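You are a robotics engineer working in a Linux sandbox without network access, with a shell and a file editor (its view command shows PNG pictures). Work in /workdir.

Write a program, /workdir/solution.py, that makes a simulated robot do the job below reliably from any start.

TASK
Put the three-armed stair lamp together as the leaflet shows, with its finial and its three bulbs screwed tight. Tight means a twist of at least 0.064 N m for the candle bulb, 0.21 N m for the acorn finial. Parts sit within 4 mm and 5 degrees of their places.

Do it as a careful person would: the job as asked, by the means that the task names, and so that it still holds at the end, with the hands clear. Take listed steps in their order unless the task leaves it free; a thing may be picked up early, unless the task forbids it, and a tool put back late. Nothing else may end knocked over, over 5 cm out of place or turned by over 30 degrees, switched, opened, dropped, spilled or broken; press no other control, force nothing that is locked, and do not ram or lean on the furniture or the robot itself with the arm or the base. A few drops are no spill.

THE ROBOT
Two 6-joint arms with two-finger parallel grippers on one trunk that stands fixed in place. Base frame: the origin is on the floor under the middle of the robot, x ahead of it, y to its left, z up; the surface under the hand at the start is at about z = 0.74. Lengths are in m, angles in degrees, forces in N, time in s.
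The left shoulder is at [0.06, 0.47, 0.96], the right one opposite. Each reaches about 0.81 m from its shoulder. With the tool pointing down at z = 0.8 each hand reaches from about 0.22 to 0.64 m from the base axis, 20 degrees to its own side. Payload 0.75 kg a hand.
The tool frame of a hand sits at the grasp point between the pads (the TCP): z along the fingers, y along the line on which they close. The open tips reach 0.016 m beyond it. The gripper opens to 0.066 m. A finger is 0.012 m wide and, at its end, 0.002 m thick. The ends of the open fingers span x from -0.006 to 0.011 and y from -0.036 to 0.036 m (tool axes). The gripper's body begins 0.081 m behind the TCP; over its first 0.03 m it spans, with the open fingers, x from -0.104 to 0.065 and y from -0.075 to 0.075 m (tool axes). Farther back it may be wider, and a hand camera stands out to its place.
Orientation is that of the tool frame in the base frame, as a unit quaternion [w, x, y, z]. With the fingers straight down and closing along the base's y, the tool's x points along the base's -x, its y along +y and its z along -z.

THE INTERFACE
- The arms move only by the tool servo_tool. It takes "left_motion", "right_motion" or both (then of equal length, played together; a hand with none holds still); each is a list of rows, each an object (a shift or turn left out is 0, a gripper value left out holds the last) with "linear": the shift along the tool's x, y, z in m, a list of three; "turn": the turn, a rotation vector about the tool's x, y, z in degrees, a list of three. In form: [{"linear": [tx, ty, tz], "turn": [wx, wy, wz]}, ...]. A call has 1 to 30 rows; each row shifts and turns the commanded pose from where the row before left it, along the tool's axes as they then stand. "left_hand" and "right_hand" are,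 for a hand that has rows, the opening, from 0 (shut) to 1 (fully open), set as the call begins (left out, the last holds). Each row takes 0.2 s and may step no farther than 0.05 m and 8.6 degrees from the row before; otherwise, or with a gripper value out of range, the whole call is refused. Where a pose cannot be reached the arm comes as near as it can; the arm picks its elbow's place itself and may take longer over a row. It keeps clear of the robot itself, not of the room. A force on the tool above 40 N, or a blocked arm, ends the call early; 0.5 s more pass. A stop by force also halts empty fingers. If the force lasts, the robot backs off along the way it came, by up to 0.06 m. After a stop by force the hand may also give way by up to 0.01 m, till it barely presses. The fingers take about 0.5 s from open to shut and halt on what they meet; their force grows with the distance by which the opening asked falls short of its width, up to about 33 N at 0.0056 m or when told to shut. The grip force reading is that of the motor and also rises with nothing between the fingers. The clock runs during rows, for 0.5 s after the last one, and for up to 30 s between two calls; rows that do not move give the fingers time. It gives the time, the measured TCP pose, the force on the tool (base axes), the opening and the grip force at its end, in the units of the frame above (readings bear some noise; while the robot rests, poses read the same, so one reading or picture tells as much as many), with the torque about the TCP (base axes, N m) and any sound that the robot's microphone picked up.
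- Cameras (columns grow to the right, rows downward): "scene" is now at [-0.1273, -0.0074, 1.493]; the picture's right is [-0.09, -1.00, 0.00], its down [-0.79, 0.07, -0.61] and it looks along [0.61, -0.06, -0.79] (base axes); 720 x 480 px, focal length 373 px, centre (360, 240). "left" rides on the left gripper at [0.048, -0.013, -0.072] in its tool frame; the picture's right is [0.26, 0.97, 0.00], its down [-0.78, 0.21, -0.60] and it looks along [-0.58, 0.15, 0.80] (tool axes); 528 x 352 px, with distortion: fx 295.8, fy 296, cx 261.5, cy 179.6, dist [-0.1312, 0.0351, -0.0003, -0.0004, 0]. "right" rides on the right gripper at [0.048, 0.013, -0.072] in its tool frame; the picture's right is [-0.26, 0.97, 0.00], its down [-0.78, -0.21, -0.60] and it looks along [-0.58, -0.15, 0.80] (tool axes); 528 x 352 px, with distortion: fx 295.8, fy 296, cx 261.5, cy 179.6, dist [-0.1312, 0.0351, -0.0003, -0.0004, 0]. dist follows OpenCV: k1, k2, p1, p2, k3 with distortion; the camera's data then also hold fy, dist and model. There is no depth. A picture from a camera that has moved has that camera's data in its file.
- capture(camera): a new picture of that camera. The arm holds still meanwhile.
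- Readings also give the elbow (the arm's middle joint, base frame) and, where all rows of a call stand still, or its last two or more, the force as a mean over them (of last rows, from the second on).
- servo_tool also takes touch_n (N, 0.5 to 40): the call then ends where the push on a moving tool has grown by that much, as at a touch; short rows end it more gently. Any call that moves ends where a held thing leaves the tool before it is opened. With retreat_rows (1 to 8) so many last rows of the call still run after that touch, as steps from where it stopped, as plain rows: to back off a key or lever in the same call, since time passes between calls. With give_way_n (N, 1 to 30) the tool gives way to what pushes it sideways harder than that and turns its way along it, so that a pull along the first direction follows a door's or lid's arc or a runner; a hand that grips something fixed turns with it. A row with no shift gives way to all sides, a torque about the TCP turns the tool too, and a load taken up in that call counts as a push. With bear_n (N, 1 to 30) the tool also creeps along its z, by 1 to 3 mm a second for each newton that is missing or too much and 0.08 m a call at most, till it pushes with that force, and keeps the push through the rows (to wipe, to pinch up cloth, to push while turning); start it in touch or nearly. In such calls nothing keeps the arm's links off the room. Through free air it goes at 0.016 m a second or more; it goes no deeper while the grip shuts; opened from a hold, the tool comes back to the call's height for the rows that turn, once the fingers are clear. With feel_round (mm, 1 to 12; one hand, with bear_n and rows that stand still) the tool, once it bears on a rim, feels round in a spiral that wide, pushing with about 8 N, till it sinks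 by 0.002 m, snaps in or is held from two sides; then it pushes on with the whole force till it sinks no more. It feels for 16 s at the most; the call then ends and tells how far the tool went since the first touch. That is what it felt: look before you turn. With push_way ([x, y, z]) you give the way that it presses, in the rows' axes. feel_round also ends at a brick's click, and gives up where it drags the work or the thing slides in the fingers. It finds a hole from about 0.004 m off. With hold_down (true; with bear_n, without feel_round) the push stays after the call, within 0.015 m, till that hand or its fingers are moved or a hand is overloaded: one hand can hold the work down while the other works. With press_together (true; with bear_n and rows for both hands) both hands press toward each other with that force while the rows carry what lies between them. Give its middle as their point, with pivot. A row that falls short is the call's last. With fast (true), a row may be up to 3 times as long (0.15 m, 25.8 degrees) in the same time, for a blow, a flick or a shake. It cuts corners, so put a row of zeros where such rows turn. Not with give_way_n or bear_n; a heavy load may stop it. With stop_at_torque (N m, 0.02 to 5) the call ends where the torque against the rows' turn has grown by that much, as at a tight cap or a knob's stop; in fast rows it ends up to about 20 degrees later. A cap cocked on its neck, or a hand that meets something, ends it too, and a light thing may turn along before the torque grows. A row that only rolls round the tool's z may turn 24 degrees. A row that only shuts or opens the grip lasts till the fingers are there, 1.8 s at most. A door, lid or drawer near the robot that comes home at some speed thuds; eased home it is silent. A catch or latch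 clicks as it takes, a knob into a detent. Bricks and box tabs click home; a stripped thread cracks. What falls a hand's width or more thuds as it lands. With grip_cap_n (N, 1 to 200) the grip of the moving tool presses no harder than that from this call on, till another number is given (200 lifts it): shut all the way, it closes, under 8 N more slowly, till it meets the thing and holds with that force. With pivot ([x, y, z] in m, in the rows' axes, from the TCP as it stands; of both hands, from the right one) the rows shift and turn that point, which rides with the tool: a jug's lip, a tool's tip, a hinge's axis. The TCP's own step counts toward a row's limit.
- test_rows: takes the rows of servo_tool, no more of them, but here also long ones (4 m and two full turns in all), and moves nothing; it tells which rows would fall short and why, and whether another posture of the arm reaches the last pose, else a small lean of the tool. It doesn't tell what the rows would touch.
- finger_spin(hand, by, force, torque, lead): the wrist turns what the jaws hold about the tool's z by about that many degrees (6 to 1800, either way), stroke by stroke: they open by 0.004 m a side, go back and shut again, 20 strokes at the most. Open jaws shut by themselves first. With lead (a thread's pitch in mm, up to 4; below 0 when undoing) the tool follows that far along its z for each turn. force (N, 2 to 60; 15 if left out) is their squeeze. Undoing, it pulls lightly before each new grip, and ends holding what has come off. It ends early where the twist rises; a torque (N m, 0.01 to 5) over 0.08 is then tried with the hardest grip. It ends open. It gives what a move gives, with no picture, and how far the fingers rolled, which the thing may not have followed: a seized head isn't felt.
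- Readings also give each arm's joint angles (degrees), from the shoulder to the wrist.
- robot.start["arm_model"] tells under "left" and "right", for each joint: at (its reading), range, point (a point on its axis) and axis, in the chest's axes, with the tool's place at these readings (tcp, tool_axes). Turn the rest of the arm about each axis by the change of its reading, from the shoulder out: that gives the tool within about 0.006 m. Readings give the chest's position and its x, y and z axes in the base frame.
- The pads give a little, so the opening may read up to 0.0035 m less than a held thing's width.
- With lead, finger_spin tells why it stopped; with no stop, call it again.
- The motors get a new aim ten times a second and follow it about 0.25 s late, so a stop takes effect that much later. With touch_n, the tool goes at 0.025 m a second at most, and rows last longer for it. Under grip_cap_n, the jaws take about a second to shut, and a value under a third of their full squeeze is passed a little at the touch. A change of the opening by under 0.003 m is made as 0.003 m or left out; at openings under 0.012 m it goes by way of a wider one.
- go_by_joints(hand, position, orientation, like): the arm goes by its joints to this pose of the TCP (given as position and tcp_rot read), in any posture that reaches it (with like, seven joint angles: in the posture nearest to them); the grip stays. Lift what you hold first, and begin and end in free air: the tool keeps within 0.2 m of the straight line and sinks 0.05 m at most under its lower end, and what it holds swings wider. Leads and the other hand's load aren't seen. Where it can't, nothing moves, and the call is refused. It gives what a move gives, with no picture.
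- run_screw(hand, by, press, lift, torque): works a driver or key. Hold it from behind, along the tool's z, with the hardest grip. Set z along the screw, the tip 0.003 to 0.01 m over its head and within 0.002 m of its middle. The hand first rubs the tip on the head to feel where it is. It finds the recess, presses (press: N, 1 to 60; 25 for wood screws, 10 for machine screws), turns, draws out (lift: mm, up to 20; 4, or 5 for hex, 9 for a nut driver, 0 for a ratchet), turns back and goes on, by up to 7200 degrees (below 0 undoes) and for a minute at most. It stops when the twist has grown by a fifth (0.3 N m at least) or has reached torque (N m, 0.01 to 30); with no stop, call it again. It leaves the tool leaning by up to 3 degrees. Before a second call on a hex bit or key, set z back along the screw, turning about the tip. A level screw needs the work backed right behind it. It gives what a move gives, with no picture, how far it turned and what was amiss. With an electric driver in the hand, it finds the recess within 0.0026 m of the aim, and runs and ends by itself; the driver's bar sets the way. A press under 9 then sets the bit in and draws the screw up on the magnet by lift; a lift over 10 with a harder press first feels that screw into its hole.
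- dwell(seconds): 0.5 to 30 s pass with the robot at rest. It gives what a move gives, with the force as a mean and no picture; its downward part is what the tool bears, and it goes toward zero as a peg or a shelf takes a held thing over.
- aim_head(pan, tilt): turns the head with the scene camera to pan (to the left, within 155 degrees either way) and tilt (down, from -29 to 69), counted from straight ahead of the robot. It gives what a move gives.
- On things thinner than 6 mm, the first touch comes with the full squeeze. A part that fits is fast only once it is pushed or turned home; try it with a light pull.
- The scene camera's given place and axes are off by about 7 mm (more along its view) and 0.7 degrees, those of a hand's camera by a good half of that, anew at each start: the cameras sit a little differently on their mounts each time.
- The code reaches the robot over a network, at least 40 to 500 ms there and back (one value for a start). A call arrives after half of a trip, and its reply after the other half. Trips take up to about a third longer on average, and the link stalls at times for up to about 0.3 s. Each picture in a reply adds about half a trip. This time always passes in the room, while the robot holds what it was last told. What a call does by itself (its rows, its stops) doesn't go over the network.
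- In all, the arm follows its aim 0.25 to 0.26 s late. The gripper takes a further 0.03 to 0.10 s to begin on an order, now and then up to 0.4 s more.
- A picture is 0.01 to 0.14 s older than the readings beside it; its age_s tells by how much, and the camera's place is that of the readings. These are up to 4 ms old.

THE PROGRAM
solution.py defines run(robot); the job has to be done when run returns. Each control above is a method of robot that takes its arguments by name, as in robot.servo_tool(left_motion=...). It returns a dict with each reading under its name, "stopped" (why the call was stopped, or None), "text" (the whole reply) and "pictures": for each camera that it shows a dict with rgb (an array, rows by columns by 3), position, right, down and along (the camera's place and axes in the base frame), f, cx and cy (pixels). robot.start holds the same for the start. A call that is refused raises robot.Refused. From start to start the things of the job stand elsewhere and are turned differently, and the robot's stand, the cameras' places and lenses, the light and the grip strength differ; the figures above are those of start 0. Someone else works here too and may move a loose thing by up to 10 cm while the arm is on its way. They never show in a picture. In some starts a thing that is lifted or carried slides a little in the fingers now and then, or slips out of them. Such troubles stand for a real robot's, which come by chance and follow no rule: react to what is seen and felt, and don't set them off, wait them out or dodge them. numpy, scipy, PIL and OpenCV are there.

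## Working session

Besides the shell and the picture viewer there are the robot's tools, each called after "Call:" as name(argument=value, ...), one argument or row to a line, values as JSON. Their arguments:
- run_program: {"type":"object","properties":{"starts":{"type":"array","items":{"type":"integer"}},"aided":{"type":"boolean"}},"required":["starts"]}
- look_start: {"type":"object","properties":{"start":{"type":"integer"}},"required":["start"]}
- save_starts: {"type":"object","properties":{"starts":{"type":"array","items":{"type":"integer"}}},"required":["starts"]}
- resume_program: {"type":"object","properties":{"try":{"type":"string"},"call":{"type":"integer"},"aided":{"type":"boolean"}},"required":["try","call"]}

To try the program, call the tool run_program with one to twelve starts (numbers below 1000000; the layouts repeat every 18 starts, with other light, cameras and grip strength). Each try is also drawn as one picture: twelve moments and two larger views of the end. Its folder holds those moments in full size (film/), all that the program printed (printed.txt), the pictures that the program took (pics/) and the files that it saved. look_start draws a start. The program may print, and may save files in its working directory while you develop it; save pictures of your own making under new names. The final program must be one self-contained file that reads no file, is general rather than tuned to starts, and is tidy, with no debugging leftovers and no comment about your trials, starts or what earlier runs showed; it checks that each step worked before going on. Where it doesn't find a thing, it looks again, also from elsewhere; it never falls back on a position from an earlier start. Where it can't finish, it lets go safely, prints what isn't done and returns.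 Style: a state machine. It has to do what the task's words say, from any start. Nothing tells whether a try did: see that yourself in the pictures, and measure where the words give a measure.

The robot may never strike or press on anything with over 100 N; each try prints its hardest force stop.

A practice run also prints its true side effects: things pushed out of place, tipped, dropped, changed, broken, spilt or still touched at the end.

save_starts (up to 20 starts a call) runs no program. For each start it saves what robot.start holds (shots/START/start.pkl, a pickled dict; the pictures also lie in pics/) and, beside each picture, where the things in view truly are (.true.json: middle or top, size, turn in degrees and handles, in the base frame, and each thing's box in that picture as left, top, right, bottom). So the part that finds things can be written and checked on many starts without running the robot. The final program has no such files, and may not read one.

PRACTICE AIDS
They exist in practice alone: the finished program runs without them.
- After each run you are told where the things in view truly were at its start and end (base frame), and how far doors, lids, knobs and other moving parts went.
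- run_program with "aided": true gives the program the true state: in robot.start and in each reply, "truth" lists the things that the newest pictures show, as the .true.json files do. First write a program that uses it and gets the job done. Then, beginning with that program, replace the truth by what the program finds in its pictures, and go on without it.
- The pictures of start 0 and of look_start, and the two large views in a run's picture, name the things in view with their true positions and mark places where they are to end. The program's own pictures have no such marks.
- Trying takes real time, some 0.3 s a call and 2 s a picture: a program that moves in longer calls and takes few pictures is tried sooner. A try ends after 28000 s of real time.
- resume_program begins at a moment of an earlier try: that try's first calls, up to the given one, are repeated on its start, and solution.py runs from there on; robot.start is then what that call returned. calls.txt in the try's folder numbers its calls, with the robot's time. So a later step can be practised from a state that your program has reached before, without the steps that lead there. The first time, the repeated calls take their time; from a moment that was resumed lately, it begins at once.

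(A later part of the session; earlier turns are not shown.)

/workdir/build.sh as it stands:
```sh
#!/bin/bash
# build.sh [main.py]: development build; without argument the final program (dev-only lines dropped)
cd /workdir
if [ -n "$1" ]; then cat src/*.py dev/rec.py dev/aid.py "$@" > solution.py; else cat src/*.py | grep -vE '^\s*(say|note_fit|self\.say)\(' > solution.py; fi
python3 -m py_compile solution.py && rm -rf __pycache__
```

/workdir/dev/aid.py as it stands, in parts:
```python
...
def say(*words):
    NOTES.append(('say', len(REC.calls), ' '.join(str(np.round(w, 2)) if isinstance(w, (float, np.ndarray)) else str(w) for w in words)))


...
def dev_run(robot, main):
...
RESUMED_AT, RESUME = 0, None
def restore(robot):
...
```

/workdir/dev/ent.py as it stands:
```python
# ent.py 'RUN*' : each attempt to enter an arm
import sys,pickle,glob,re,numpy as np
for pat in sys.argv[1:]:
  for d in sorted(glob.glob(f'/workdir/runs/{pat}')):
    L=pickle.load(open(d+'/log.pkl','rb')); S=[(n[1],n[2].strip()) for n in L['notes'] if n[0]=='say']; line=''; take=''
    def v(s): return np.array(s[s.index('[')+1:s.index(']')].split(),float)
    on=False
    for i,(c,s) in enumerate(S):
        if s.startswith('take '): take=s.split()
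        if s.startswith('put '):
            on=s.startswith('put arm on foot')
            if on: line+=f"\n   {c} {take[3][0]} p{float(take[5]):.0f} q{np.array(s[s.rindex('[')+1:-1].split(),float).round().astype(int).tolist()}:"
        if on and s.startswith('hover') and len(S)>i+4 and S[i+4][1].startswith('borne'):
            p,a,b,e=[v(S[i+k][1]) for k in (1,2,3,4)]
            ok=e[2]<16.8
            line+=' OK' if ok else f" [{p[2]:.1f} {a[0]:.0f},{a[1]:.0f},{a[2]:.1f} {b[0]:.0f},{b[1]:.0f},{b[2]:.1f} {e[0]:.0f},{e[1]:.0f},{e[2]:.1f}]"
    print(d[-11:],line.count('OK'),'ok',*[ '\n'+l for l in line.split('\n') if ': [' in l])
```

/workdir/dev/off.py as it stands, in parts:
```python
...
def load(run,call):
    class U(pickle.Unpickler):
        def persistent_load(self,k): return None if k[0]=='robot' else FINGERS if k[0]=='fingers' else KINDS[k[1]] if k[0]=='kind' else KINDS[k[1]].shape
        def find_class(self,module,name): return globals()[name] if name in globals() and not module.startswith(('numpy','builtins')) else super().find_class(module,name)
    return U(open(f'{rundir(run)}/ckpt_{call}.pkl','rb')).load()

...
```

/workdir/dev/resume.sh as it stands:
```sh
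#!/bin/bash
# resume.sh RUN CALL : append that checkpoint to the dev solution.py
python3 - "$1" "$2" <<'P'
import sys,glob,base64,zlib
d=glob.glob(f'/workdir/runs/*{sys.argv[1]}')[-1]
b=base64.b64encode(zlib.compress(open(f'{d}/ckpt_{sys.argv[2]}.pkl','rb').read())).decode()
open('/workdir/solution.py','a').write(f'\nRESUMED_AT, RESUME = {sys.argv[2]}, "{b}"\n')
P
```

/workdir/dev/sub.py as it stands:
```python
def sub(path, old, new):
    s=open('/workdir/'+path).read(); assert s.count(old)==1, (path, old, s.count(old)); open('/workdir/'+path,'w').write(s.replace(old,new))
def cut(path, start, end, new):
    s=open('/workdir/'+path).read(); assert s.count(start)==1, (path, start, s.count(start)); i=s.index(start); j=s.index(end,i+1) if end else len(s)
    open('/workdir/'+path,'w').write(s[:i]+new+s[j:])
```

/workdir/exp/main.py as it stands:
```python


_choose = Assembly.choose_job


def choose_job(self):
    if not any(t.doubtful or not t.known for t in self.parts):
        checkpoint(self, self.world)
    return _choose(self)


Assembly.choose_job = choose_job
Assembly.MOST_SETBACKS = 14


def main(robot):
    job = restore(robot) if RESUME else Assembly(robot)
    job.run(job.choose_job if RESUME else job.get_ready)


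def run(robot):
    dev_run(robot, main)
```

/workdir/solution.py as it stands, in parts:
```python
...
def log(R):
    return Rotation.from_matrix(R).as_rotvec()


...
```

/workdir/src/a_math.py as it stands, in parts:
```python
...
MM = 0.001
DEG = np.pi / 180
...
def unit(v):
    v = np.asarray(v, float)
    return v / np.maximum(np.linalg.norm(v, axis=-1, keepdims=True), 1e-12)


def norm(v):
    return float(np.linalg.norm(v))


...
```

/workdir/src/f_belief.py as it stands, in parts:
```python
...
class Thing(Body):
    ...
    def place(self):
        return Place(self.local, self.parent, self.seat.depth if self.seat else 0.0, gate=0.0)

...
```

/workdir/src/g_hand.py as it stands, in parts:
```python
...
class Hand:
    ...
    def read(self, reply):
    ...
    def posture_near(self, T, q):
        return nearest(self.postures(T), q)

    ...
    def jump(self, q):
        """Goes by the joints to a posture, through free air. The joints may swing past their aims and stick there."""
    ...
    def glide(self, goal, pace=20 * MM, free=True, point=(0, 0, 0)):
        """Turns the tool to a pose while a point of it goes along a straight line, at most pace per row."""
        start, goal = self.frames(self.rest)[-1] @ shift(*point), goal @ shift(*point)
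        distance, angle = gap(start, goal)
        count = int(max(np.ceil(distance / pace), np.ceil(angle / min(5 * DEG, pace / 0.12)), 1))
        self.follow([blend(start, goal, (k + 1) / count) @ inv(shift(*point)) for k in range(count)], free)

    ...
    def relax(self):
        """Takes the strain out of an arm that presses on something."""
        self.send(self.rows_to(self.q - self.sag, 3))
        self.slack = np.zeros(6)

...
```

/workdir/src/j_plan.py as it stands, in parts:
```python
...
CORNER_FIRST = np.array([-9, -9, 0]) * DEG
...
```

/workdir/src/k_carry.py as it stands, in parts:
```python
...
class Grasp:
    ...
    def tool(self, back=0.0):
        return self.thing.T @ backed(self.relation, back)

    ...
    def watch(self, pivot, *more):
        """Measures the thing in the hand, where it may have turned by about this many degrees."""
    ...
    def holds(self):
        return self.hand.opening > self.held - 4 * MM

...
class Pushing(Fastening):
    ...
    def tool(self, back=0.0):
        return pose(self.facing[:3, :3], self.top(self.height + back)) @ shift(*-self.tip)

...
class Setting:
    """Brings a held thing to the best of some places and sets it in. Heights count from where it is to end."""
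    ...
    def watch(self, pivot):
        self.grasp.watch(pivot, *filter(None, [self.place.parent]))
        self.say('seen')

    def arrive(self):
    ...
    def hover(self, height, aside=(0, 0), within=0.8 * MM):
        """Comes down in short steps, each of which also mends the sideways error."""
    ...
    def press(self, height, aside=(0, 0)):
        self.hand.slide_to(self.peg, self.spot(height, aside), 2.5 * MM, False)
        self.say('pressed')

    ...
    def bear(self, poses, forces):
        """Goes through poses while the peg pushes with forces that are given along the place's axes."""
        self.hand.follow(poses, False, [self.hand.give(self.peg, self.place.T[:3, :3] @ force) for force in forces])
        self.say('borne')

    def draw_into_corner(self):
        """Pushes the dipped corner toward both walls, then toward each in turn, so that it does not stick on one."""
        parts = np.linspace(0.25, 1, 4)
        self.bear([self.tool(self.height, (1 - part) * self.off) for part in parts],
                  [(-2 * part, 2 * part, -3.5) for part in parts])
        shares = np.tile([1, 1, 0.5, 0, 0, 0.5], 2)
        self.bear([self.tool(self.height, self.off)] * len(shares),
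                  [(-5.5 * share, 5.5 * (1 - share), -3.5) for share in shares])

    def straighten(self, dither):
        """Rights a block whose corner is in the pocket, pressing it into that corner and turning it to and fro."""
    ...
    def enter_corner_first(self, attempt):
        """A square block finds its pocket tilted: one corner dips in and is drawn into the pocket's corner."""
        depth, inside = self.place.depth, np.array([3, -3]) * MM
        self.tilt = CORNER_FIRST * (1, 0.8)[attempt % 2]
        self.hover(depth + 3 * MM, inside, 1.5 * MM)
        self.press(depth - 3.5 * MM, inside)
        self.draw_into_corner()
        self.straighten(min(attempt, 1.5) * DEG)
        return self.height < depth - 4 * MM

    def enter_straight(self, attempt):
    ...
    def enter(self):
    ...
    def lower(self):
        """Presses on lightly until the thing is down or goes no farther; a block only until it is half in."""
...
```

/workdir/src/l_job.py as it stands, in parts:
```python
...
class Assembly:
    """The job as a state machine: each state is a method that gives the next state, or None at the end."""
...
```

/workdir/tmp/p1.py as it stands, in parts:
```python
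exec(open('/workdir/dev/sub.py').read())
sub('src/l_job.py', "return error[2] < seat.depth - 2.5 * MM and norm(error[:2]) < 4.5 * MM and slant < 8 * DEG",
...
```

```bash
cd /workdir; cat src/g_hand.py
```

```text
# ---------------------------------------------------------------- the hands

STIFFNESS = np.array([1.5, 5.5, 4.0, 1.2, 2.0, 0.25]) / DEG
FREE_TORQUE = np.array([1.0, 1.7, 2.0, 0.45, 1.6, 0.3])
PARKED = np.array([5, -25, 115, 0, 80, 0]) * DEG
STILL = {'linear': [0.0, 0.0, 0.0]}


def outreach(q):
    """How far the upper arm, the forearm and the hand each stand out level, away from the shoulder."""
    slope = q[1] + q[2]
    hand = np.sin(slope) * np.cos(q[4]) + np.cos(slope) * np.sin(q[4]) * np.cos(q[3])
    return UPPER_ARM * np.sin(q[1]) + ELBOW_OFFSET * np.cos(q[1]), FOREARM * np.sin(slope), WRIST_TO_TCP * hand


def usual_sag(q):
    """How far each joint hangs beyond its aim under the arm's weight."""
    upper, fore, hand = outreach(q)
    return np.array([0, 4 * upper + 1.1 * fore + 0.9 * hand, 2.2 * fore + 0.6 * hand, 0, 1.5 * hand, 0]) * DEG


def friction(q):
    """How far each joint trails its aim before it moves; for the shoulder, that grows with the arm's reach."""
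    return np.array([0.25, 1.5 * max(sum(outreach(q)[:2]), 0.25), 0.43, 0.12, 0.1, 0.25]) * DEG


def finger_section(z):
    """The limits x0, x1, y0, y1 of the finger on the +y side at depth z, y counted from its pad (mm)."""
    return np.array([-1.7, 8.2, -0.26, 1.32]) + (16 - z) / 56 * np.array([-19.4, 11.6, 5.16, 23.28])


def finger_balls():
    balls = [(x, 16, z, 14) for x in (-10, 5, 20) for z in (-53, -69)]
    for z in (15.2, 12, 8, 3, -3, -10, -18, -27, -38):
        x0, x1, y0, y1 = finger_section(z)
        r = (y1 - y0) / 2
        balls += [(x, y0 + r, z, r) for x in np.linspace(x0 + 0.8 * r, x1 - 0.8 * r, 3)]
    return np.array(balls) * MM


FINGER_BALLS = finger_balls()
BODY_BALLS = MM * np.array([(x, y, -96, 17) for x in (-9, 9) for y in range(-66, 67, 22)]
                           + [(x, y, z, 19) for x in (-92, -68) for y in (-10, 10) for z in (-114, -138)]
                           + [(53, -13, -85, 19), (53, 13, -85, 19), (33, 0, -100, 20), (-40, 0, -125, 22),
                              (0, 0, -130, 33), (0, 0, -165, 33), (0, 0, -200, 38)])


def gripper_balls(opening):
    """Balls (x, y, z, radius) that cover the gripper, in the tool frame."""
    finger = FINGER_BALLS + (0, opening / 2, 0, 0)
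    return np.vstack([BODY_BALLS, finger, finger * (1, -1, 1, 1)])


def limb_balls(frames):
    """Centres of seven balls along the forearm, from the elbow on, and of five along the upper arm."""
    return np.concatenate([apply(frames[2], np.outer(np.linspace(0, 0.26, 7), UP)),
                           apply(frames[1], np.outer(np.linspace(0.05, 0.3, 5), UP))], -2)


LIMB_RADII = np.r_[[0.04] * 5, [0.032] * 2, [0.045] * 5]


class Hand:
    """One arm: its readings, the errors in them, and the aim that its motors hold."""

    def __init__(self, belief, call, start, name):
        self.name, self.call = name, call
        self.side = 1 if name == 'left' else -1
        self.base = Body(belief, np.eye(4))
        self.base.loosen(0.15, 2, shift(*shoulder(self.side)))
        self.offset = Angles(belief, (1.2, 1.5, 1.5, 3, 3, 3))
        self.play = Angles(belief, (0.08, 0.08, 0.1, 0.15, 0.15, 0.15))
        self.q = None
        self.read(start)
        self.given_mount = inv(links(self.side, self.q)[-1]) @ from_picture(start['pictures'][name])
        self.camera = Body(belief, self.given_mount, self)
        self.camera.loosen(0.35, 3.5, self.camera.T)
        self.fingers = Body(belief, np.eye(4), self)
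        self.sag, self.slack, self.aim = usual_sag(self.q), np.zeros(6), self.q - usual_sag(self.q)
        self.load = None

    # -- where it is

    def read(self, reply):
        self.opening = reply[self.name + '_grip_width']
        self.take_reading(np.delete(reply[self.name + '_joint angles'], 2) * DEG, 0.03 * DEG,
                          from_reading(reply[self.name + '_position'], reply[self.name + '_tcp_rot']))
        force = np.array(reply[self.name + '_contact_force'])
        moment = reply[self.name + '_moment'] + np.cross(reply[self.name + '_position'], force)
        self.twist = -links(self.side, self.q)[-1][:3, 2] @ reply[self.name + '_moment']
        self.effort = np.abs(joint_twists(self.side, self.q).T @ np.r_[moment, force] / FREE_TORQUE).max()

    def read_picture(self, picture):
        self.take_reading(self.q, 0.3 * DEG, from_picture(picture) @ inv(self.given_mount))

    def take_reading(self, q, roughly, T):
        """Joint angles that agree best with the rounded angles q and the tool pose T."""
        F = links(self.side, q)[-1]
        scale = np.r_[[0.03 * DEG] * 3, [0.05 * MM] * 3]
        rows = np.vstack([adjoint(inv(F)) @ joint_twists(self.side, q) / scale[:, None], np.eye(6) / roughly])
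        q = q + np.linalg.lstsq(rows, np.r_[untwist(inv(F) @ T) / scale, np.zeros(6)], rcond=None)[0]
        if self.q is not None:
            self.play.fade(np.exp(-norm((q - self.q) * (1, 1, 1, 0.5, 0.5, 0.3)) / (30 * DEG)))
        self.q = q

    def frames(self, q):
        return [self.base.T @ f for f in links(self.side, q + self.offset.value + self.play.value)]

    @property
    def T(self):
        return self.frames(self.q)[-1]

    def jacobian(self):
        J = self.base.jacobian()
        joints = adjoint(self.base.T) @ joint_twists(self.side, self.q + self.offset.value + self.play.value)
        J[:, self.offset.slot] = J[:, self.play.slot] = joints
        return J

    def postures(self, T):
        """The joint readings at which the tool truly has these poses."""
        return postures(self.side, inv(self.base.T) @ T) - self.offset.value - self.play.value

    def posture_near(self, T, q):
        return nearest(self.postures(T), q)

    def balls(self):
        frames, gripper = self.frames(self.q), gripper_balls(self.opening)
        return np.vstack([apply(frames[-1], gripper[:, :3]), limb_balls(frames)]), np.r_[gripper[:, 3], LIMB_RADII]

    # -- moving

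    @property
    def rest(self):
        """The posture in which the arm would stand if it touched nothing."""
        return self.aim + self.sag - self.slack

    def lead(self, q):
        """The aim that takes the joints to a posture against their sag and friction."""
        return q - self.sag + np.clip(self.slack + 40 * (q - self.rest), -friction(q), friction(q))

    def note_aim(self, aim):
        self.slack = np.clip(self.slack + aim - self.aim, -friction(aim), friction(aim))
        self.aim = aim

    def learn_sag(self):
        usual = usual_sag(self.q)
        self.sag = np.clip(self.q + self.slack - self.aim, usual - 3 * DEG, usual + 3 * DEG)

    def arrive_freely(self):
        """After a move through free air the joints should bear no more than their friction."""
        if self.effort > 2.2:
            raise Trouble(f'the {self.name} hand has run into something')
        self.learn_sag()

    def lose_aim(self):
        """After a stop the robot aims at where it stands."""
        self.slack, self.aim = np.zeros(6), self.q

    def jump(self, q):
        """Goes by the joints to a posture, through free air. The joints may swing past their aims and stick there."""
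        self.sag = usual_sag(q)
        aim = self.lead(q)
        T = links(self.side, aim)[-1]
        try:
            reply = self.call('go_by_joints', hand=self.name, position=T[:3, 3].tolist(),
                              orientation=np.roll(Rotation.from_matrix(T[:3, :3]).as_quat(), 1).tolist(),
                              like=np.insert(aim / DEG, 2, 0).tolist())
            self.note_aim(aim)
        except Refusal:
            reply = self.send(self.rows_to(aim, 1 + int(np.abs(aim - self.aim).sum() / (4 * DEG))) + [STILL])
        if reply['stopped'] or np.abs(self.q - q).max() > 6 * DEG:
            self.lose_aim()
            raise Trouble(f'the {self.name} arm did not get where it was sent: {reply["stopped"]}')
        self.slack = np.clip(self.aim + self.sag - self.q, -1.5 * friction(q), 1.5 * friction(q))
        self.arrive_freely()

    def row_to(self, aim):
        step = inv(links(self.side, self.aim)[-1]) @ links(self.side, aim)[-1]
        self.note_aim(aim)
        return {'linear': step[:3, 3].round(7).tolist(), 'turn': (log(step[:3, :3]) / DEG).round(4).tolist()}

    def rows_to(self, aim, least=1):
        """Rows that take the aim there in even steps, each within the limits of a row."""
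        distance, angle = gap(links(self.side, self.aim)[-1], links(self.side, aim)[-1])
        count = max(least, 1 + int(max(distance / (45 * MM), angle / (8 * DEG))))
        return [self.row_to(step) for step in np.linspace(self.aim, aim, count + 1)[1:]]

    def send(self, rows, **more):
        for first in range(0, len(rows), 30):
            try:
                reply = self.call('servo_tool', **{self.name + '_motion': rows[first:first + 30]}, **more)
                if reply['stopped']:
                    raise Trouble(f'the {self.name} hand was stopped: {reply["stopped"]}')
            except Trouble:
                self.lose_aim()
                raise
        return reply

    def give(self, point, force):
        """How far the joints have to be aimed beyond their posture for a point of the tool to push with a force."""
        return np.r_[np.cross(apply(self.T, point), force), force] @ joint_twists(self.side, self.q) / STIFFNESS

    def follow(self, poses, free=True, gives=0):
        """Takes the tool through poses that lie a row apart."""
        path = [self.rest]
        for T in poses:
            path.append(self.posture_near(T, path[-1]))
        if np.isnan(path).any() or np.abs(np.diff(path, axis=0)).max() > 25 * DEG:
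            raise Trouble(f'the {self.name} arm cannot follow that path')
        self.send([row for q in np.array(path[1:]) + gives for row in self.rows_to(self.lead(q))] + [STILL])
        if free:
            self.arrive_freely()

    def glide(self, goal, pace=20 * MM, free=True, point=(0, 0, 0)):
        """Turns the tool to a pose while a point of it goes along a straight line, at most pace per row."""
        start, goal = self.frames(self.rest)[-1] @ shift(*point), goal @ shift(*point)
        distance, angle = gap(start, goal)
        count = int(max(np.ceil(distance / pace), np.ceil(angle / min(5 * DEG, pace / 0.12)), 1))
        self.follow([blend(start, goal, (k + 1) / count) @ inv(shift(*point)) for k in range(count)], free)

    def slide(self, point, path, free=True):
        """Takes a point of the tool through nearby places without turning the aim, which would unsettle the wrist."""
        rows = []
        for goal in path:
            aimed, here = links(self.side, self.aim)[-1], apply(self.frames(self.rest)[-1], point)
            per_shift = np.linalg.solve(joint_twists(self.side, self.aim), np.eye(6)[:, 3:])
            moves = (adjoint(shift(*-here)) @ joint_twists(self.side, self.rest + self.offset.value))[3:]
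            d, most = np.zeros(3), friction(self.aim)
            for _ in range(200):
                wanted = self.slack + per_shift @ d
                turn = wanted - np.clip(wanted, -most, most)
                d = np.clip(d + 0.4 * (goal - here - moves @ turn), -26 * MM, 26 * MM)
            aim = nearest(postures(self.side, moved(aimed, d)), self.aim)
            if np.isnan(aim).any():
                break
            rows.append(self.row_to(aim))
        self.send(rows + [STILL, STILL])
        if len(rows) < len(path):
            raise Trouble(f'the {self.name} arm is at the end of its reach')
        if free:
            self.arrive_freely()

    def slide_to(self, point, goal, pace=4 * MM, free=True):
        here = apply(self.frames(self.rest)[-1], point)
        self.slide(point, np.linspace(here, goal, 2 + int(norm(goal - here) / pace))[1:], free)

    @property
    def unrolled(self):
        """The clockwise roll that takes the last joint to the middle of its range."""
        return self.side * self.aim[5]

    def roll(self, angle, sink=0.0, pace=23 * DEG, **more):
        """Turns the tool about its own axis, clockwise as seen from the wrist, while it sinks along it."""
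        count, rows = 1 + int(abs(angle) / pace), []
        for _ in range(count):
            T = links(self.side, self.aim)[-1] @ shift(z=sink / count) @ rz(angle / count)
            rows.append(self.row_to(nearest(postures(self.side, T), self.aim)))
        self.send(rows + [STILL], **more)

    def settle(self, goal, point=(0, 0, 0), within=0.6 * MM, tries=5):
        """Brings the tool to a pose, judged at a point of it."""
        for attempt in range(tries):
            off = apply(goal, point) - apply(self.T, point)
            if gap(self.T, goal)[1] > 1.0 * DEG * (1 + attempt / 4) or norm(off) > 6 * MM:
                self.glide(goal, 8 * MM)
            elif norm(off * (1, 1, 0.6)) > within:
                self.slide_to(point, apply(goal, point))

    def relax(self):
        """Takes the strain out of an arm that presses on something."""
        self.send(self.rows_to(self.q - self.sag, 3))
        self.slack = np.zeros(6)

    def set_opening(self, opening, squeeze=5):
        """Opens the fingers so wide, or, given 0, shuts them with so many newtons."""
        part = float(np.clip(opening / FULL_OPENING, 0, 1))
        self.send([STILL] * (3 if part else 7), **{self.name + '_hand': part}, grip_cap_n=200 if part else squeeze)
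```

```bash
cd /workdir; sed -e "s/line+=' OK' if ok else f\" \[/line+=(' OK' if ok else ' ') + f\"[/" -e "s/if ': \[' in l/if l/" dev/ent.py > dev/ent2.py; python3 dev/ent2.py '031*' | cut -c1-150; grep -n "CORNER_FIRST\|HALF_IN" src/*.py | head; grep -n "class Place" -A45 src/j_plan.py | head -90
```

```text
31_start103 3 ok 
   184 l p25 q[64, 38, 77, -21, 78, 125]: [20.7 0,-1,20.9 -4,5,22.6 -8,10,23.0] [21.1 1,-3,20.8 -5,2,22.5 -7,5,23.2] OK[20.9 1,-0,19.9 2,0,17.3 1,1,11
   266 l p25 q[44, 44, 66, 16, 88, -144]: OK[20.4 2,0,19.4 2,0,17.6 0,2,10.9] 
   341 l p25 q[50, 14, 119, 13, 22, -26]: OK[20.4 1,1,20.1 0,1,19.4 1,1,14.1]
31_start104 3 ok 
   122 l p20 q[55, 22, 105, 0, 33, 0]: OK[18.7 0,0,18.1 -0,0,17.7 -1,1,11.7] 
   177 l p-30 q[43, 56, 46, 26, 97, 47]: OK[20.0 -0,-0,18.1 -0,-0,17.2 -1,1,12.6] 
   254 l p25 q[64, 52, 51, -17, 93, 130]: OK[19.9 1,-0,19.3 1,-0,16.8 1,0,10.3]
31_start105 3 ok 
   224 l p-35 q[74, 33, 92, -37, 68, -64]: OK[19.4 0,-1,17.1 0,-1,15.8 -1,-1,11.2] 
   278 l p-35 q[42, 17, 120, 56, 32, 79]: [19.1 3,-0,19.0 -1,1,21.4 -6,9,21.4] [19.3 1,0,19.5 -5,6,21.6 -12,14,21.6] [18.9 4,-3,19.4 1,0,21.1 -5,6,21.
   369 l p-25 q[51, 52, 52, 8, 101, 15]: OK[19.3 1,-1,17.4 1,-1,15.4 -0,0,10.1]
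31_start106 3 ok 
   216 l p25 q[64, 29, 93, -26, 64, 111]: OK[19.6 0,0,18.0 0,0,16.2 -0,1,10.6] 
   267 l p25 q[40, 17, 113, 34, 37, -70]: OK[19.8 2,-2,19.7 0,1,18.9 -0,1,12.8] 
   315 l p-30 q[46, 57, 44, 11, 110, 19]: OK[19.6 -0,0,19.3 -0,0,19.3 -1,0,11.0]
31_start107 3 ok 
   205 l p25 q[54, 20, 109, 10, 25, -15]: OK[19.1 1,-0,18.1 1,0,17.2 0,0,11.5] 
   252 l p-30 q[68, 53, 51, -23, 94, -52]: OK[18.7 0,-0,16.0 0,-0,14.8 -1,1,10.5] 
   311 l p20 q[48, 50, 54, 16, 90, -136]: OK[19.6 3,-2,20.1 1,-1,19.4 0,1,9.4]
31_start108 3 ok 
   140 l p25 q[60, 20, 109, -23, 30, 41]: OK[19.6 1,0,16.7 1,0,16.0 1,1,10.4] 
   192 l p25 q[44, 43, 69, 20, 80, -118]: OK[19.3 -0,-0,18.3 0,-0,17.0 -1,1,10.2] 
   242 l p20 q[61, 51, 51, -15, 94, 147]: OK[19.6 1,-3,19.3 1,-2,19.5 1,-0,11.0]
31_start109 3 ok 
   149 l p25 q[57, 20, 109, 4, 23, 0]: OK[19.9 1,0,18.8 1,0,18.7 1,0,12.5] 
   203 l p25 q[67, 50, 53, -17, 90, 134]: [19.7 0,-0,18.4 -4,7,21.4 -12,13,21.9] [19.8 0,-0,20.3 -6,6,21.3 -12,14,22.0] [19.8 1,1,20.6 -4,8,21.4 -11,1
   301 l p25 q[48, 51, 53, 22, 91, -129]: OK[19.7 1,0,18.4 1,1,18.4 0,1,11.1]
31_start110 3 ok 
   185 l p25 q[61, 20, 109, -31, 32, 58]: OK[19.7 1,-0,16.8 1,-0,15.8 -0,1,11.5] 
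   240 l p-35 q[37, 41, 77, 32, 76, 59]: OK[18.4 -0,-0,17.0 -0,0,16.9 -0,1,10.1] 
   317 l p20 q[58, 51, 52, -11, 95, 154]: OK[20.4 2,-2,20.4 1,-2,19.9 0,-1,10.8]
31_start111 3 ok 
   131 l p25 q[65, 17, 114, -31, 31, 60]: 
   132 l p25 q[65, 17, 114, -31, 31, 60]: OK[19.3 1,-0,17.5 1,-0,15.6 0,0,9.5] 
   184 l p25 q[43, 33, 87, 24, 67, -115]: OK[18.6 -0,0,17.8 -0,0,17.5 -1,1,10.8] 
   232 l p25 q[62, 50, 55, -12, 96, 156]: [19.3 -1,-1,19.6 -3,8,21.0 -9,15,21.4] [19.7 -6,7,21.9 -7,11,21.2 -12,19,21.6] [19.6 -0,-3,20.0 -3,5,21.6 -8
31_start112 3 ok 
   202 l p25 q[36, 15, 117, 26, 26, -43]: OK[19.7 1,0,17.8 1,0,16.6 1,0,11.3] 
   253 l p25 q[54, 35, 82, -22, 74, 124]: OK[19.9 1,0,19.3 1,-0,17.7 0,-0,10.1] 
   332 l p25 q[34, 46, 61, 15, 93, -147]: OK[19.4 0,0,18.8 0,0,18.4 -1,1,10.8]
31_start113 3 ok 
   149 l p25 q[36, 31, 89, 22, 69, -120]: OK[19.7 -1,-0,19.2 -1,0,19.6 -1,0,11.6] 
   194 l p20 q[54, 13, 119, -17, 28, 40]: OK[19.9 2,-1,19.7 1,-1,19.7 -1,1,13.4] 
   246 l p-25 q[57, 42, 70, -15, 87, -26]: 
   253 l p-25 q[57, 42, 70, -15, 87, -27]: 
   317 l p-25 q[57, 42, 69, -14, 87, -27]: [18.9 1,-1,18.2 -7,9,20.6 -13,18,21.2] [19.1 1,-0,18.7 -7,11,20.4 -15,20,21.0] [18.4 1,-1,19.0 -7,10,19.9 -
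   374 l p-25 q[58, 42, 70, -15, 87, -27]: [17.6 1,-2,18.2 -7,9,19.3 -14,19,20.4] [17.9 0,-0,18.7 -8,10,18.9 -15,20,19.9] [18.1 -5,5,18.7 -8,12,18.7 -
   496 l p25 q[57, 42, 70, -15, 88, 153]: [18.3 0,-2,18.6 -6,7,19.6 -12,16,20.5] [17.6 -6,6,19.1 -8,11,19.0 -14,20,19.9] [17.0 0,-1,17.6 -5,11,18.5 -1
   553 l p25 q[57, 42, 70, -15, 87, 153]: [20.3 -1,-0,21.9 -6,9,22.0 -12,19,23.2] [20.7 -0,-0,21.9 -8,10,22.0 -12,18,23.3] OK[20.2 1,-0,19.6 1,-1,17.4
31_start117 3 ok 
   122 l p25 q[48, 16, 115, 24, 24, -40]: OK[18.8 1,-2,18.7 2,0,17.2 1,1,12.4] 
   177 l p-35 q[68, 44, 69, -27, 85, -55]: OK[19.5 -0,-1,17.5 0,-1,15.5 -1,-0,10.6] 
   232 l p-30 q[43, 55, 47, 20, 102, 33]: OK[19.8 -0,0,18.3 -0,0,17.8 -1,1,11.3]
src/j_plan.py:7:CORNER_FIRST = np.array([-9, -9, 0]) * DEG
src/j_plan.py:8:HALF_IN = 12 * MM
src/j_plan.py:34:        return self.peg.any() and self.depth > HALF_IN
src/j_plan.py:39:        return moved(turned(np.eye(4), CORNER_FIRST, self.peg), (self.depth - 2 * MM) * UP)
src/j_plan.py:143:            last = moved(last, (HALF_IN + 3 * MM) * UP)
src/k_carry.py:197:        super().__init__(world, thing, HALF_IN + 3 * MM,
src/k_carry.py:199:        self.opening, self.height = 0.0, max(self.seat.error(thing)[2], HALF_IN) + 6 * MM
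src/k_carry.py:515:        self.tilt = CORNER_FIRST * (1, 0.8)[attempt % 2]
src/k_carry.py:552:            self.press(HALF_IN - 3 * MM)
src/k_carry.py:553:            self.rub(1 * MM, 2.0, max(self.height - HALF_IN + 2 * MM, 0), 1.5 * DEG)
11:class Place:
12-    """Where a thing is, or is to be: a pose on a parent, which it enters from above by depth.
13-
14-    The fit is close over the last stretch, named gate; peg is the point of the thing that must find the way in.
15-    """
16-
17-    def __init__(self, local, parent=None, depth=0.0, gate=None, peg=(0, 0, 0), cost=0.0):
18-        self.local, self.parent, self.depth, self.peg, self.cost = local, parent, depth, np.array(peg, float), cost
19-        self.gate = depth if gate is None else gate
20-        self.mouth = self.peg + self.gate * UP
21-        self.clear_height = max(depth, 15 * MM) + 25 * MM
22-
23-    @property
24-    def T(self):
25-        return self.local if self.parent is None else self.parent.T @ self.local
26-
27-    @property
28-    def in_lamp(self):
29-        return self.parent is not None and self.parent.kind.is_part
30-
31-    @property
32-    def snug(self):
33-        """Whether it is a pocket of the hub, which a block has to enter corner first."""
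34-        return self.peg.any() and self.depth > HALF_IN
35-
36-    @property
37-    def tipped(self):
38-        """The pose, in the place's frame, in which a block begins to enter."""
39-        return moved(turned(np.eye(4), CORNER_FIRST, self.peg), (self.depth - 2 * MM) * UP)
40-
41-    def error(self, thing):
42-        """How far the peg of a thing is from where it should be."""
43-        return apply(inv(self.T) @ thing.T, self.peg) - self.peg
44-
45-
46-def holder_places(holder):
47-    if holder.kind.name == 'bulb holder':
48-        return [Place(T @ shift(z=6.5 * MM), holder, 13.5 * MM) for T in BULB_HOLES]
49-    return [Place(T @ shift(0, 90.5 * MM, 75 * MM) @ rz(np.pi / 2) @ ry(2.8 * DEG), holder, 6 * MM, peg=BLOCK_CORNER)
50-            for T in ARM_POCKETS]
51-
52-
53-def lamp_places(name, parent):
54-    """The places in the lamp for a kind of part, on the foot or on an arm."""
55-    if name == 'arm':
56-        return [Place(T @ shift(ARM_SPAN * MM, 0, SOCKET_TOP * MM), parent, 20.8 * MM, peg=BLOCK_CORNER) for T in SLOTS]
```

```bash
cd /workdir; cat exp/x9.py; cat dev/rec.py | head -120; python3 dev/lg.py 031_start113 305 345 | cut -c1-170 | head -70
```

```text
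Assembly.MOST_SETBACKS = 3
WAYS = [(0, 4, 1), (0, 6, 1), (1, 4, 1), (0, 2.5, 1), (0, 4, 1.3), (0, 4, 1), (0, 4, 1), (1, 4, 1), (2, 4, 1), (2, 6, 1)]
LEAST = 5


def trials(self):
    s = self.setting = Setting(self.grasp, self.targets)
    if not (s.place.in_lamp and s.thing.held_firmly):
        s.arrive(); s.enter(); s.lower()
        return self.let_go
    s.arrive()
    for k, way in enumerate(WAYS):
        ok = False
        try:
            ok = s.enter_corner_first(*way)
        except Trouble as t:
            say('TR', t)
            if not self.grasp.holds(): raise
        say('TRIAL', way, ok, 'end', np.r_[s.off, s.height] / MM)
        if ok and k >= LEAST:
            break
        s.hand.relax()
        s.tilt = np.zeros(3)
        s.hand.glide(s.tool(s.place.depth + 12 * MM), 4 * MM, free=False)
        s.hand.jump(s.hand.posture_near(s.tool(s.place.depth + 16 * MM), s.hand.q))
    s.lower()
    say('LOWERED', s.height / MM)
    if ONLY_ONE:
        return None
    return self.let_go


def watch(self, pivot, *more):
    try:
        _watch(self, pivot, *more)
    except Trouble:
        if not self.thing.held_firmly: raise


_watch, Grasp.watch = Grasp.watch, watch
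Assembly.set_down = trials
Assembly.STEPS = ('arm',)
Assembly.review = lambda self: None
Assembly.finish = lambda self: None


def main(robot):
    global ONLY_ONE
    ONLY_ONE = bool(RESUME)
    job = restore(robot) if RESUME else Assembly(robot)
    job.run(job.choose_job if RESUME else job.get_ready)


def run(robot):
    dev_run(robot, main)


# ---- development recorder
import pickle as _pickle


class Recorder:
    def __init__(self, robot):
        self._robot, self.start, self.Refused, self.calls = robot, robot.start, robot.Refused, []

    def __getattr__(self, name):
        def call(**kw):
            try:
                reply = getattr(self._robot, name)(**kw)
            except self.Refused as error:
                self.calls.append((name, kw, str(error)))
                raise
            kept = dict(reply)
            if kept.get('pictures'):
                kept['pictures'] = {c: {**p, 'rgb': None} for c, p in kept['pictures'].items()}
            self.calls.append((name, kw, kept))
            return reply
        return call

    def save(self, **more):
        _pickle.dump(dict(start=self.start, calls=self.calls, **more), open('log.pkl', 'wb'))
306 released True None 56.5 [([0.365, 0.566, 0.759], 46.0, 57, [0.716, 0.803])]
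307 STATE choose_job
307 STATE take
307 take arm 7 left pitch -25.0 yaw 0.0 cost 5.8 [-45.24  35.36 127.74  50.08  60.38 -53.72]
314 settled [-0.22 -0.32 -0.19 -0.46  0.17 -0.2 ]
315 grip 15.6 15.6
317 in hand [ 6.    0.32  0.02 -0.41 -3.52 -0.77] sag [-0.07  1.23  0.34 -0.17 -0.23 -0.22]
317 STATE set_down
317 put arm on foot [350.66  33.97 857.36] cost 5.84 [ 57.43  42.16  69.44 -14.49  87.02 -26.62]
322   seen [-0.2  -0.58 44.97] virtual [ 0.27 -0.98 45.13] tilt [-0.18  0.13 -0.04] F [ 0.11  0.6  -0.1 ] e 0.4
324   seen [ 2.54 -2.26 31.52] virtual [ 3.15 -2.26 30.59] tilt [-8.56 -8.9   0.17] F [ 5.03  2.85 -1.9 ] e 0.7
327   hover [ 3.34 -3.02 24.25] virtual [ 3.36 -3.04 24.24] tilt [-8.41 -9.49  0.1 ] F [ 2.22  1.88 -1.6 ] e 0.3
328   pressed [ 2.87 -3.08 18.86] virtual [ 3.03 -3.01 17.33] tilt [-8.2  -9.77 -0.05] F [2.83 2.17 5.4 ] e 1.5
329   borne [ 0.56 -0.57 18.17] virtual [-6.81  5.38 15.85] tilt [-9.23 -9.12 -0.51] F [ 6.81  1.04 -2.8 ] e 1.6
330   borne [-6.74  8.96 20.57] virtual [-8.45  7.29 15.17] tilt [-8.68 -8.85  0.96] F [2.92 1.67 6.7 ] e 2.0
331   borne [-13.37  17.87  21.16] virtual [-8.32  7.17 10.27] tilt [0.5  0.21 0.91] F [-4.18  1.03 11.6 ] e 2.9
334   seen [-13.63  16.53  37.64] virtual [-12.66  16.22  37.16] tilt [0.16 0.24 1.15] F [ 0.89 -0.7  -3.3 ] e 0.9
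336   seen [ 2.88 -3.08 33.77] virtual [ 3.78 -3.37 33.46] tilt [-7.13 -7.06 -0.29] F [ 4.82  2.26 -1.3 ] e 0.6
339   hover [ 3.03 -2.73 24.75] virtual [ 3.05 -2.75 24.74] tilt [-6.87 -7.7  -0.41] F [ 2.21  1.88 -2.1 ] e 0.4
340   pressed [ 3.22 -2.9  19.12] virtual [ 3.03 -3.   17.32] tilt [-6.55 -8.17 -0.28] F [-0.19  1.1   5.6 ] e 1.4
341   borne [ 0.57 -0.29 18.68] virtual [-6.76  5.35 16.15] tilt [-7.04 -7.57 -0.26] F [ 5.91  1.86 -1.9 ] e 1.0
342   borne [-7.14 10.9  20.42] virtual [-8.4   7.51 15.7 ] tilt [-6.36 -7.39  1.01] F [4.94 3.55 9.7 ] e 3.0
343   borne [-14.77  20.15  21.02] virtual [-8.69  8.97 10.  ] tilt [0.41 0.3  0.99] F [-4.79  0.73  8.6 ] e 2.5
```

```bash
cd /workdir; cat > exp/x12.py <<'E'

Assembly.MOST_SETBACKS = 3
WAYS = [(5.5, 6.5), (3.5, 3.5), (3.5, 6), (5.5, 3.5), (4.5, 8), (5.5, 6.5), (3.5, 3.5), (3.5, 6), (4.5, 8), (4.5, 5)]
LEAST = 8


def attempt(self, side, down):
    depth, inside = self.place.depth, np.array([3, -3]) * MM
    self.tilt = CORNER_FIRST
    self.hover(depth + 3 * MM, inside, 1.5 * MM)
    self.press(depth - 3.5 * MM, inside)
    rec = [self.height]
    parts = np.linspace(0.25, 1, 4)
    self.bear([self.tool(self.height, (1 - part) * self.off) for part in parts],
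              [(-2 * part, 2 * part, -down) for part in parts])
    rec += [*self.off, self.height]
    shares = np.tile([1, 1, 0.5, 0, 0, 0.5], 2)
    self.bear([self.tool(self.height, self.off)] * len(shares),
              [(-side * share, side * (1 - share), -down) for share in shares])
    rec += [*self.off, self.height]
    if norm(self.off) < 4.5 * MM:
        self.straighten(0)
        rec += [*self.off, self.height]
    ok = self.height < depth - 4 * MM and norm(self.off) < 4.5 * MM
    say('TRIAL', side, down, ok, np.array(rec) / MM)
    return ok


def trials(self):
    s = self.setting = Setting(self.grasp, self.targets)
    if not (s.place.in_lamp and s.thing.held_firmly):
        s.arrive(); s.enter(); s.lower()
        return self.let_go
    s.arrive()
    for k, way in enumerate(WAYS):
        ok = False
        try:
            ok = attempt(s, *way)
        except Trouble as t:
            say('TR', t)
            if not self.grasp.holds(): raise
        if ok and k >= LEAST:
            break
        s.hand.relax()
        s.tilt = np.zeros(3)
        s.hand.glide(s.tool(s.place.depth + 12 * MM), 4 * MM, free=False)
        s.hand.jump(s.hand.posture_near(s.tool(s.place.depth + 16 * MM), s.hand.q))
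        s.watch(2)
    s.lower()
    say('LOWERED', s.height / MM)
    if ONLY_ONE:
        return None
    return self.let_go


Assembly.set_down = trials
Assembly.STEPS = ('arm',)
Assembly.review = lambda self: None
Assembly.finish = lambda self: None


def main(robot):
    global ONLY_ONE
    ONLY_ONE = bool(RESUME)
    job = restore(robot) if RESUME else Assembly(robot)
    job.run(job.choose_job if RESUME else job.get_ready)


def run(robot):
    dev_run(robot, main)
E
./build.sh exp/x12.py && dev/resume.sh 031_start113 307
```

```text
(no output)
```

Call:
resume_program(
  try="031_start113",
  call=307,
  aided=true,
)

```text
start 113: the program ran to its end; ended at 573 s after 0 calls; force stops 0; side effects: none; picture: runs/032_start113/film.png
truly, at the start (base frame, m): lamp foot middle [0.506, 0.113, 0.834], turned 178.0 degrees; lamp arm middle [0.343, 0.5, 0.771], turned -71.0 degrees; fluted shade middle [0.553, -0.227, 0.78], turned 77.0 degrees; lamp arm middle [0.493, 0.5, 0.771], turned 180.0 degrees; fluted shade middle [0.335, -0.338, 0.78], turned -90.0 degrees; lamp arm middle [0.359, 0.277, 0.771], turned 90.0 degrees; fluted shade middle [0.665, -0.246, 0.78], turned -138.0 degrees; hub cover middle [0.321, 0.147, 0.754], turned 170.0 degrees; turned column middle [0.389, 0.369, 0.77], turned 85.0 degrees; candle bulb middle [0.348, -0.245, 0.753], turned 157.0 degrees; candle bulb middle [0.409, -0.022, 0.753], turned 159.0 degrees; candle bulb middle [0.554, -0.358, 0.753], turned 33.0 degrees; acorn finial middle [0.318, -0.099, 0.754], turned 56.0 degrees; bulb holder middle [0.44, -0.2, 0.75], turned -90.0 degrees; arm holder middle [0.489, 0.35, 0.757], turned -90.0 degrees; leaflet middle [0.701, 0.109, 0.873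], turned -90.0 degrees
truly, at the end (base frame, m): lamp foot middle [0.352, 0.144, 0.834], turned -180.0 degrees; lamp arm middle [0.417, 0.181, 0.824], turned 30.0 degrees; fluted shade middle [0.553, -0.227, 0.78], turned 77.0 degrees; lamp arm middle [0.288, 0.181, 0.824], turned 150.0 degrees; fluted shade middle [0.335, -0.338, 0.78], turned -90.0 degrees; lamp arm middle [0.365, 0.566, 0.759], turned 46.0 degrees; fluted shade middle [0.665, -0.246, 0.78], turned -138.0 degrees; hub cover middle [0.53, -0.061, 0.754], turned 156.0 degrees; turned column middle [0.389, 0.369, 0.77], turned 85.0 degrees; candle bulb middle [0.348, -0.245, 0.753], turned 157.0 degrees; candle bulb middle [0.409, -0.022, 0.753], turned 159.0 degrees; candle bulb middle [0.554, -0.358, 0.753], turned 33.0 degrees; acorn finial middle [0.318, -0.099, 0.754], turned 56.0 degrees; arm holder middle [0.489, 0.35, 0.757], turned -90.0 degrees; bulb holder middle [0.44, -0.2, 0.75], turned -90.0 degrees
```

```bash
cd /workdir; cat runs/032_start113/printed.txt | tail -20; ls runs/032_start113; grep -n "def restore" -B2 -A25 dev/aid.py; grep -n "def dev_run" -A25 dev/aid.py
```

```text
calls.txt
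film
film.png
log.pkl
pics
printed.txt
solution.py
68-
69-
70:def restore(robot):
71-    import pickle, io, base64, zlib
72-    _fake_module()
73-    kinds, fingers = catalogue(), Shape(finger_solids())
74-    class U(pickle.Unpickler):
75-        def persistent_load(self, k):
76-            return robot if k[0] == 'robot' else fingers if k[0] == 'fingers' else kinds[k[1]] if k[0] == 'kind' else kinds[k[1]].shape
77-        def find_class(self, module, name):
78-            return globals()[name] if name in globals() and not module.startswith(('numpy', 'builtins')) else super().find_class(module, name)
79-    return U(io.BytesIO(zlib.decompress(base64.b64decode(RESUME)))).load()
80-
81-
82-def truth_near(thing):
83-    t = next((c[2]['truth'] for c in REC.calls[::-1] if c[0] == 'capture' and 'truth' in c[2]), [])
84-    return [(x['centre'], x['yaw'], x['tilt'], x['foot_top_z']) for x in t if NAMES.get(x['name']) == thing.kind.name and norm(x['centre'] - thing.middle) < .04]
85-
86-
87-def force(hand):
88-    return next(np.array(c[2][hand.name + '_contact_force']) for c in REC.calls[::-1] if c[0] != 'capture')
89-
90-
91-def _setting_say(self, what):
92-    say(' ', what, np.r_[self.off, self.height] / MM, 'virtual', (self.place.T[:3, :3].T @ (apply(self.hand.frames(self.hand.rest)[-1], self.peg) - self.spot(0))) / MM,
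93-        'tilt', log(self.spin.T @ (inv(self.place.T) @ self.thing.T)[:3, :3]) / DEG, 'F', self.place.T[:3, :3].T @ force(self.hand), 'e', round(self.hand.effort, 1))
94-
95-
36:def dev_run(robot, main):
37-    global REC
38-    import traceback
39-    np.set_printoptions(precision=2, suppress=True, linewidth=200)
40-    REC = Recorder(robot)
41-    try:
42-        main(REC)
43-    except Exception:
44-        say(traceback.format_exc())
45-        print(traceback.format_exc().splitlines()[-1][:200])
46-    finally:
47-        REC.save(notes=NOTES)
48-
49-
50-def _fake_module():
51-    import sys, types
52-    m = types.ModuleType(__name__); m.__dict__.update(globals()); sys.modules[__name__] = m
53-
54-
55-def checkpoint(obj, w):
56-    import pickle, io
57-    _fake_module()
58-    names = {id(w.robot): ('robot', ''), id(w.open_fingers): ('fingers', '')}
59-    for k, kind in w.kinds.items():
60-        names[id(kind)], names[id(kind.shape)] = ('kind', k), ('shape', k)
61-    class P(pickle.Pickler):
```

```bash
cd /workdir; python3 -c "
import pickle
L=pickle.load(open('runs/032_start113/log.pkl','rb'))
print(len(L['calls']))
for n in L['notes']: print(n)
" | cut -c1-1500 | head -30; tail -c 200 runs/032_start113/solution.py; cat runs/032_start113/printed.txt
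```

```text
0
('say', 0, 'STATE choose_job')
PH9r9ax572cazH+YXUem9z68+zir+P+X6v8Tj9Wu9eH6df6z2+48wtaThi9ICCvNwBhYOucKeA+31gw3G5IycMKRg0ekhuac+Tj36oufsd4tKSA8YX5uaOHTB2zIjRu7+xL2kwPrdg8KAhl44v7V23ZL/xE8b9MfcK9+e1ShqMy/3jiNxC95v3GRMGd/g/ygyeQQ=="
```

```bash
cd /workdir; sed -i 's/^    job.run(job.choose_job if RESUME else job.get_ready)/    job.setbacks = 0\n&/' exp/x12.py; ./build.sh exp/x12.py && dev/resume.sh 031_start113 307
```

```text
(no output)
```

Call:
resume_program(
  try="031_start113",
  call=307,
  aided=true,
)

```text
start 113: the program ran to its end; ended at 847 s after 137 calls; force stops 0; side effects: lamp foot is still touched; lamp arm2 is still touched; picture: runs/033_start113/film.png
truly, at the start (base frame, m): lamp foot middle [0.506, 0.113, 0.834], turned 178.0 degrees; lamp arm middle [0.343, 0.5, 0.771], turned -71.0 degrees; fluted shade middle [0.553, -0.227, 0.78], turned 77.0 degrees; lamp arm middle [0.493, 0.5, 0.771], turned 180.0 degrees; fluted shade middle [0.335, -0.338, 0.78], turned -90.0 degrees; lamp arm middle [0.359, 0.277, 0.771], turned 90.0 degrees; fluted shade middle [0.665, -0.246, 0.78], turned -138.0 degrees; hub cover middle [0.321, 0.147, 0.754], turned 170.0 degrees; turned column middle [0.389, 0.369, 0.77], turned 85.0 degrees; candle bulb middle [0.348, -0.245, 0.753], turned 157.0 degrees; candle bulb middle [0.409, -0.022, 0.753], turned 159.0 degrees; candle bulb middle [0.554, -0.358, 0.753], turned 33.0 degrees; acorn finial middle [0.318, -0.099, 0.754], turned 56.0 degrees; bulb holder middle [0.44, -0.2, 0.75], turned -90.0 degrees; arm holder middle [0.489, 0.35, 0.757], turned -90.0 degrees; leaflet middle [0.701, 0.109, 0.873], turned -90.0 degrees
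truly, at the end (base frame, m): lamp foot middle [0.353, 0.145, 0.834], turned -180.0 degrees; lamp arm middle [0.416, 0.183, 0.824], turned 30.0 degrees; fluted shade middle [0.553, -0.227, 0.78], turned 77.0 degrees; lamp arm middle [0.288, 0.182, 0.824], turned 150.0 degrees; fluted shade middle [0.335, -0.338, 0.78], turned -90.0 degrees; lamp arm middle [0.353, 0.071, 0.835], turned -90.0 degrees; fluted shade middle [0.665, -0.246, 0.78], turned -138.0 degrees; hub cover middle [0.53, -0.061, 0.754], turned 156.0 degrees; turned column middle [0.389, 0.369, 0.77], turned 85.0 degrees; candle bulb middle [0.348, -0.245, 0.753], turned 157.0 degrees; candle bulb middle [0.409, -0.022, 0.753], turned 159.0 degrees; candle bulb middle [0.554, -0.358, 0.753], turned 33.0 degrees; acorn finial middle [0.318, -0.099, 0.754], turned 56.0 degrees; arm holder middle [0.489, 0.35, 0.757], turned -90.0 degrees; leaflet middle [0.701, 0.109, 0.873], turned -90.0 degrees; bulb holder middle [0.44, -0.2, 0.75], turned -90.0 degrees
```

```bash
cd /workdir; cat > dev/tr.py <<'E'
import sys,pickle,glob
for d in sorted(glob.glob(f'/workdir/runs/{sys.argv[1]}')):
    L=pickle.load(open(d+'/log.pkl','rb')); print(d[-12:])
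    for n in L['notes']:
        if n[0]=='say' and n[2].startswith(('TR','put arm on foot','LOWERED','Trace')): print(' ',n[1],n[2][:150])
E
python3 dev/tr.py '033*'
```

```text
033_start113
  13 put arm on foot [350.67  33.95 857.36] cost 6.61 [ 57.42  42.31  69.54 -14.83  87.35 -26.55]
  27 TRIAL 5.5 6.5 True [18.97  0.77 -0.29 16.76  1.   -0.42 15.63  0.38  0.37 10.17]
  41 TRIAL 3.5 3.5 True [19.06  0.34 -1.93 18.88  0.79 -0.82 17.7   0.26 -0.26 10.29]
  54 TRIAL 3.5 6 True [18.87  0.23 -1.23 18.58  0.89 -0.83 15.52  0.27  0.05 10.14]
  66 TRIAL 5.5 3.5 False [18.65  0.13 -1.64 18.94 -6.37  9.4  20.51]
  80 TRIAL 4.5 8 True [18.3   0.38 -0.84 18.32  0.72 -1.2  14.76  0.15 -0.19  9.72]
  93 TRIAL 5.5 6.5 True [18.49  0.6  -0.24 18.37  0.54 -0.8  15.09 -0.28  0.17  9.62]
  107 TRIAL 3.5 3.5 True [17.98  0.17 -2.21 18.01  0.64 -1.1  16.43 -0.02 -0.15  9.4 ]
  120 TRIAL 3.5 6 True [18.15  0.32 -0.4  17.69  0.91 -0.91 15.25 -0.1  -0.07  9.3 ]
  134 TRIAL 4.5 8 True [17.98  0.42 -2.28 17.57  0.87 -1.08 14.11 -0.02 -0.09  9.2 ]
  137 LOWERED 9.27
```

```bash
cd /workdir; python3 - <<'E'
exec(open('dev/sub.py').read())
sub('src/k_carry.py','''    def draw_into_corner(self):
        """Pushes the dipped corner toward both walls, then toward each in turn, so that it does not stick on one."""
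        parts = np.linspace(0.25, 1, 4)
        self.bear([self.tool(self.height, (1 - part) * self.off) for part in parts],
                  [(-2 * part, 2 * part, -3.5) for part in parts])
        shares = np.tile([1, 1, 0.5, 0, 0, 0.5], 2)
        self.bear([self.tool(self.height, self.off)] * len(shares),
                  [(-5.5 * share, 5.5 * (1 - share), -3.5) for share in shares])
''','''    def draw_into_corner(self, sideways, down):
        """Pushes the dipped corner toward both walls, then toward each in turn, so that it does not stick on one."""
        parts = np.linspace(0.25, 1, 4)
        self.bear([self.tool(self.height, (1 - part) * self.off) for part in parts],
                  [(-2 * part, 2 * part, -down) for part in parts])
        shares = np.tile([1, 1, 0.5, 0, 0, 0.5], 2)
        self.bear([self.tool(self.height, self.off)] * len(shares),
                  [(-sideways * share, sideways * (1 - share), -down) for share in shares])
''')
sub('src/k_carry.py','''        self.draw_into_corner()
        self.straighten(min(attempt, 1.5) * DEG)
        return self.height < depth - 4 * MM
''','''        self.draw_into_corner(*((4.5, 6), (3.5, 6), (4.5, 8), (5.5, 6))[attempt])
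        if self.off @ unit(-inside) < 5 * MM:
            self.straighten(min(attempt, 1.5) * DEG)
        return self.height < depth - 4 * MM and norm(self.off) < 5 * MM
''')
E
sed -n '/def enter_corner_first/,/def enter_straight/p' src/k_carry.py; grep -n "^def unit" -A4 src/a_math.py; ./build.sh exp/main.py; cat dev/virtall.sh
```

```text
    def enter_corner_first(self, attempt):
        """A square block finds its pocket tilted: one corner dips in and is drawn into the pocket's corner."""
        depth, inside = self.place.depth, np.array([3, -3]) * MM
        self.tilt = CORNER_FIRST * (1, 0.8)[attempt % 2]
        self.hover(depth + 3 * MM, inside, 1.5 * MM)
        self.press(depth - 3.5 * MM, inside)
        self.draw_into_corner(*((4.5, 6), (3.5, 6), (4.5, 8), (5.5, 6))[attempt])
        if self.off @ unit(-inside) < 5 * MM:
            self.straighten(min(attempt, 1.5) * DEG)
        return self.height < depth - 4 * MM and norm(self.off) < 5 * MM

    def enter_straight(self, attempt):
32:def unit(v):
33-    v = np.asarray(v, float)
34-    return v / np.maximum(np.linalg.norm(v, axis=-1, keepdims=True), 1e-12)
35-
36-
cd /workdir; (python3 dev/virt.py 0 1 2 3 4 5 6 7 8 > tmp/v1.txt 2>&1 & python3 dev/virt.py 9 10 11 12 13 14 15 16 17 > tmp/v2.txt 2>&1; wait); cat tmp/v1.txt tmp/v2.txt | sed -E 's/ (sha|cov|col)[lr]-?[0-9]+:[0-3]\+[0-3]( |$)/ /g; s/ (sha|cov|col)[lr]-?[0-9]+:[0-3]\+[0-3]( |$)/ /g; s/ (arm|bul|fin)[lr]-?[0-9]+:[0-3]\+[0-3] / . /g;s/ (arm|bul|fin)[lr]-?[0-9]+:[0-3]\+[0-3] / . /g; s/:[0-3]\+[0-3]>/>/g' | cut -c1-420
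```

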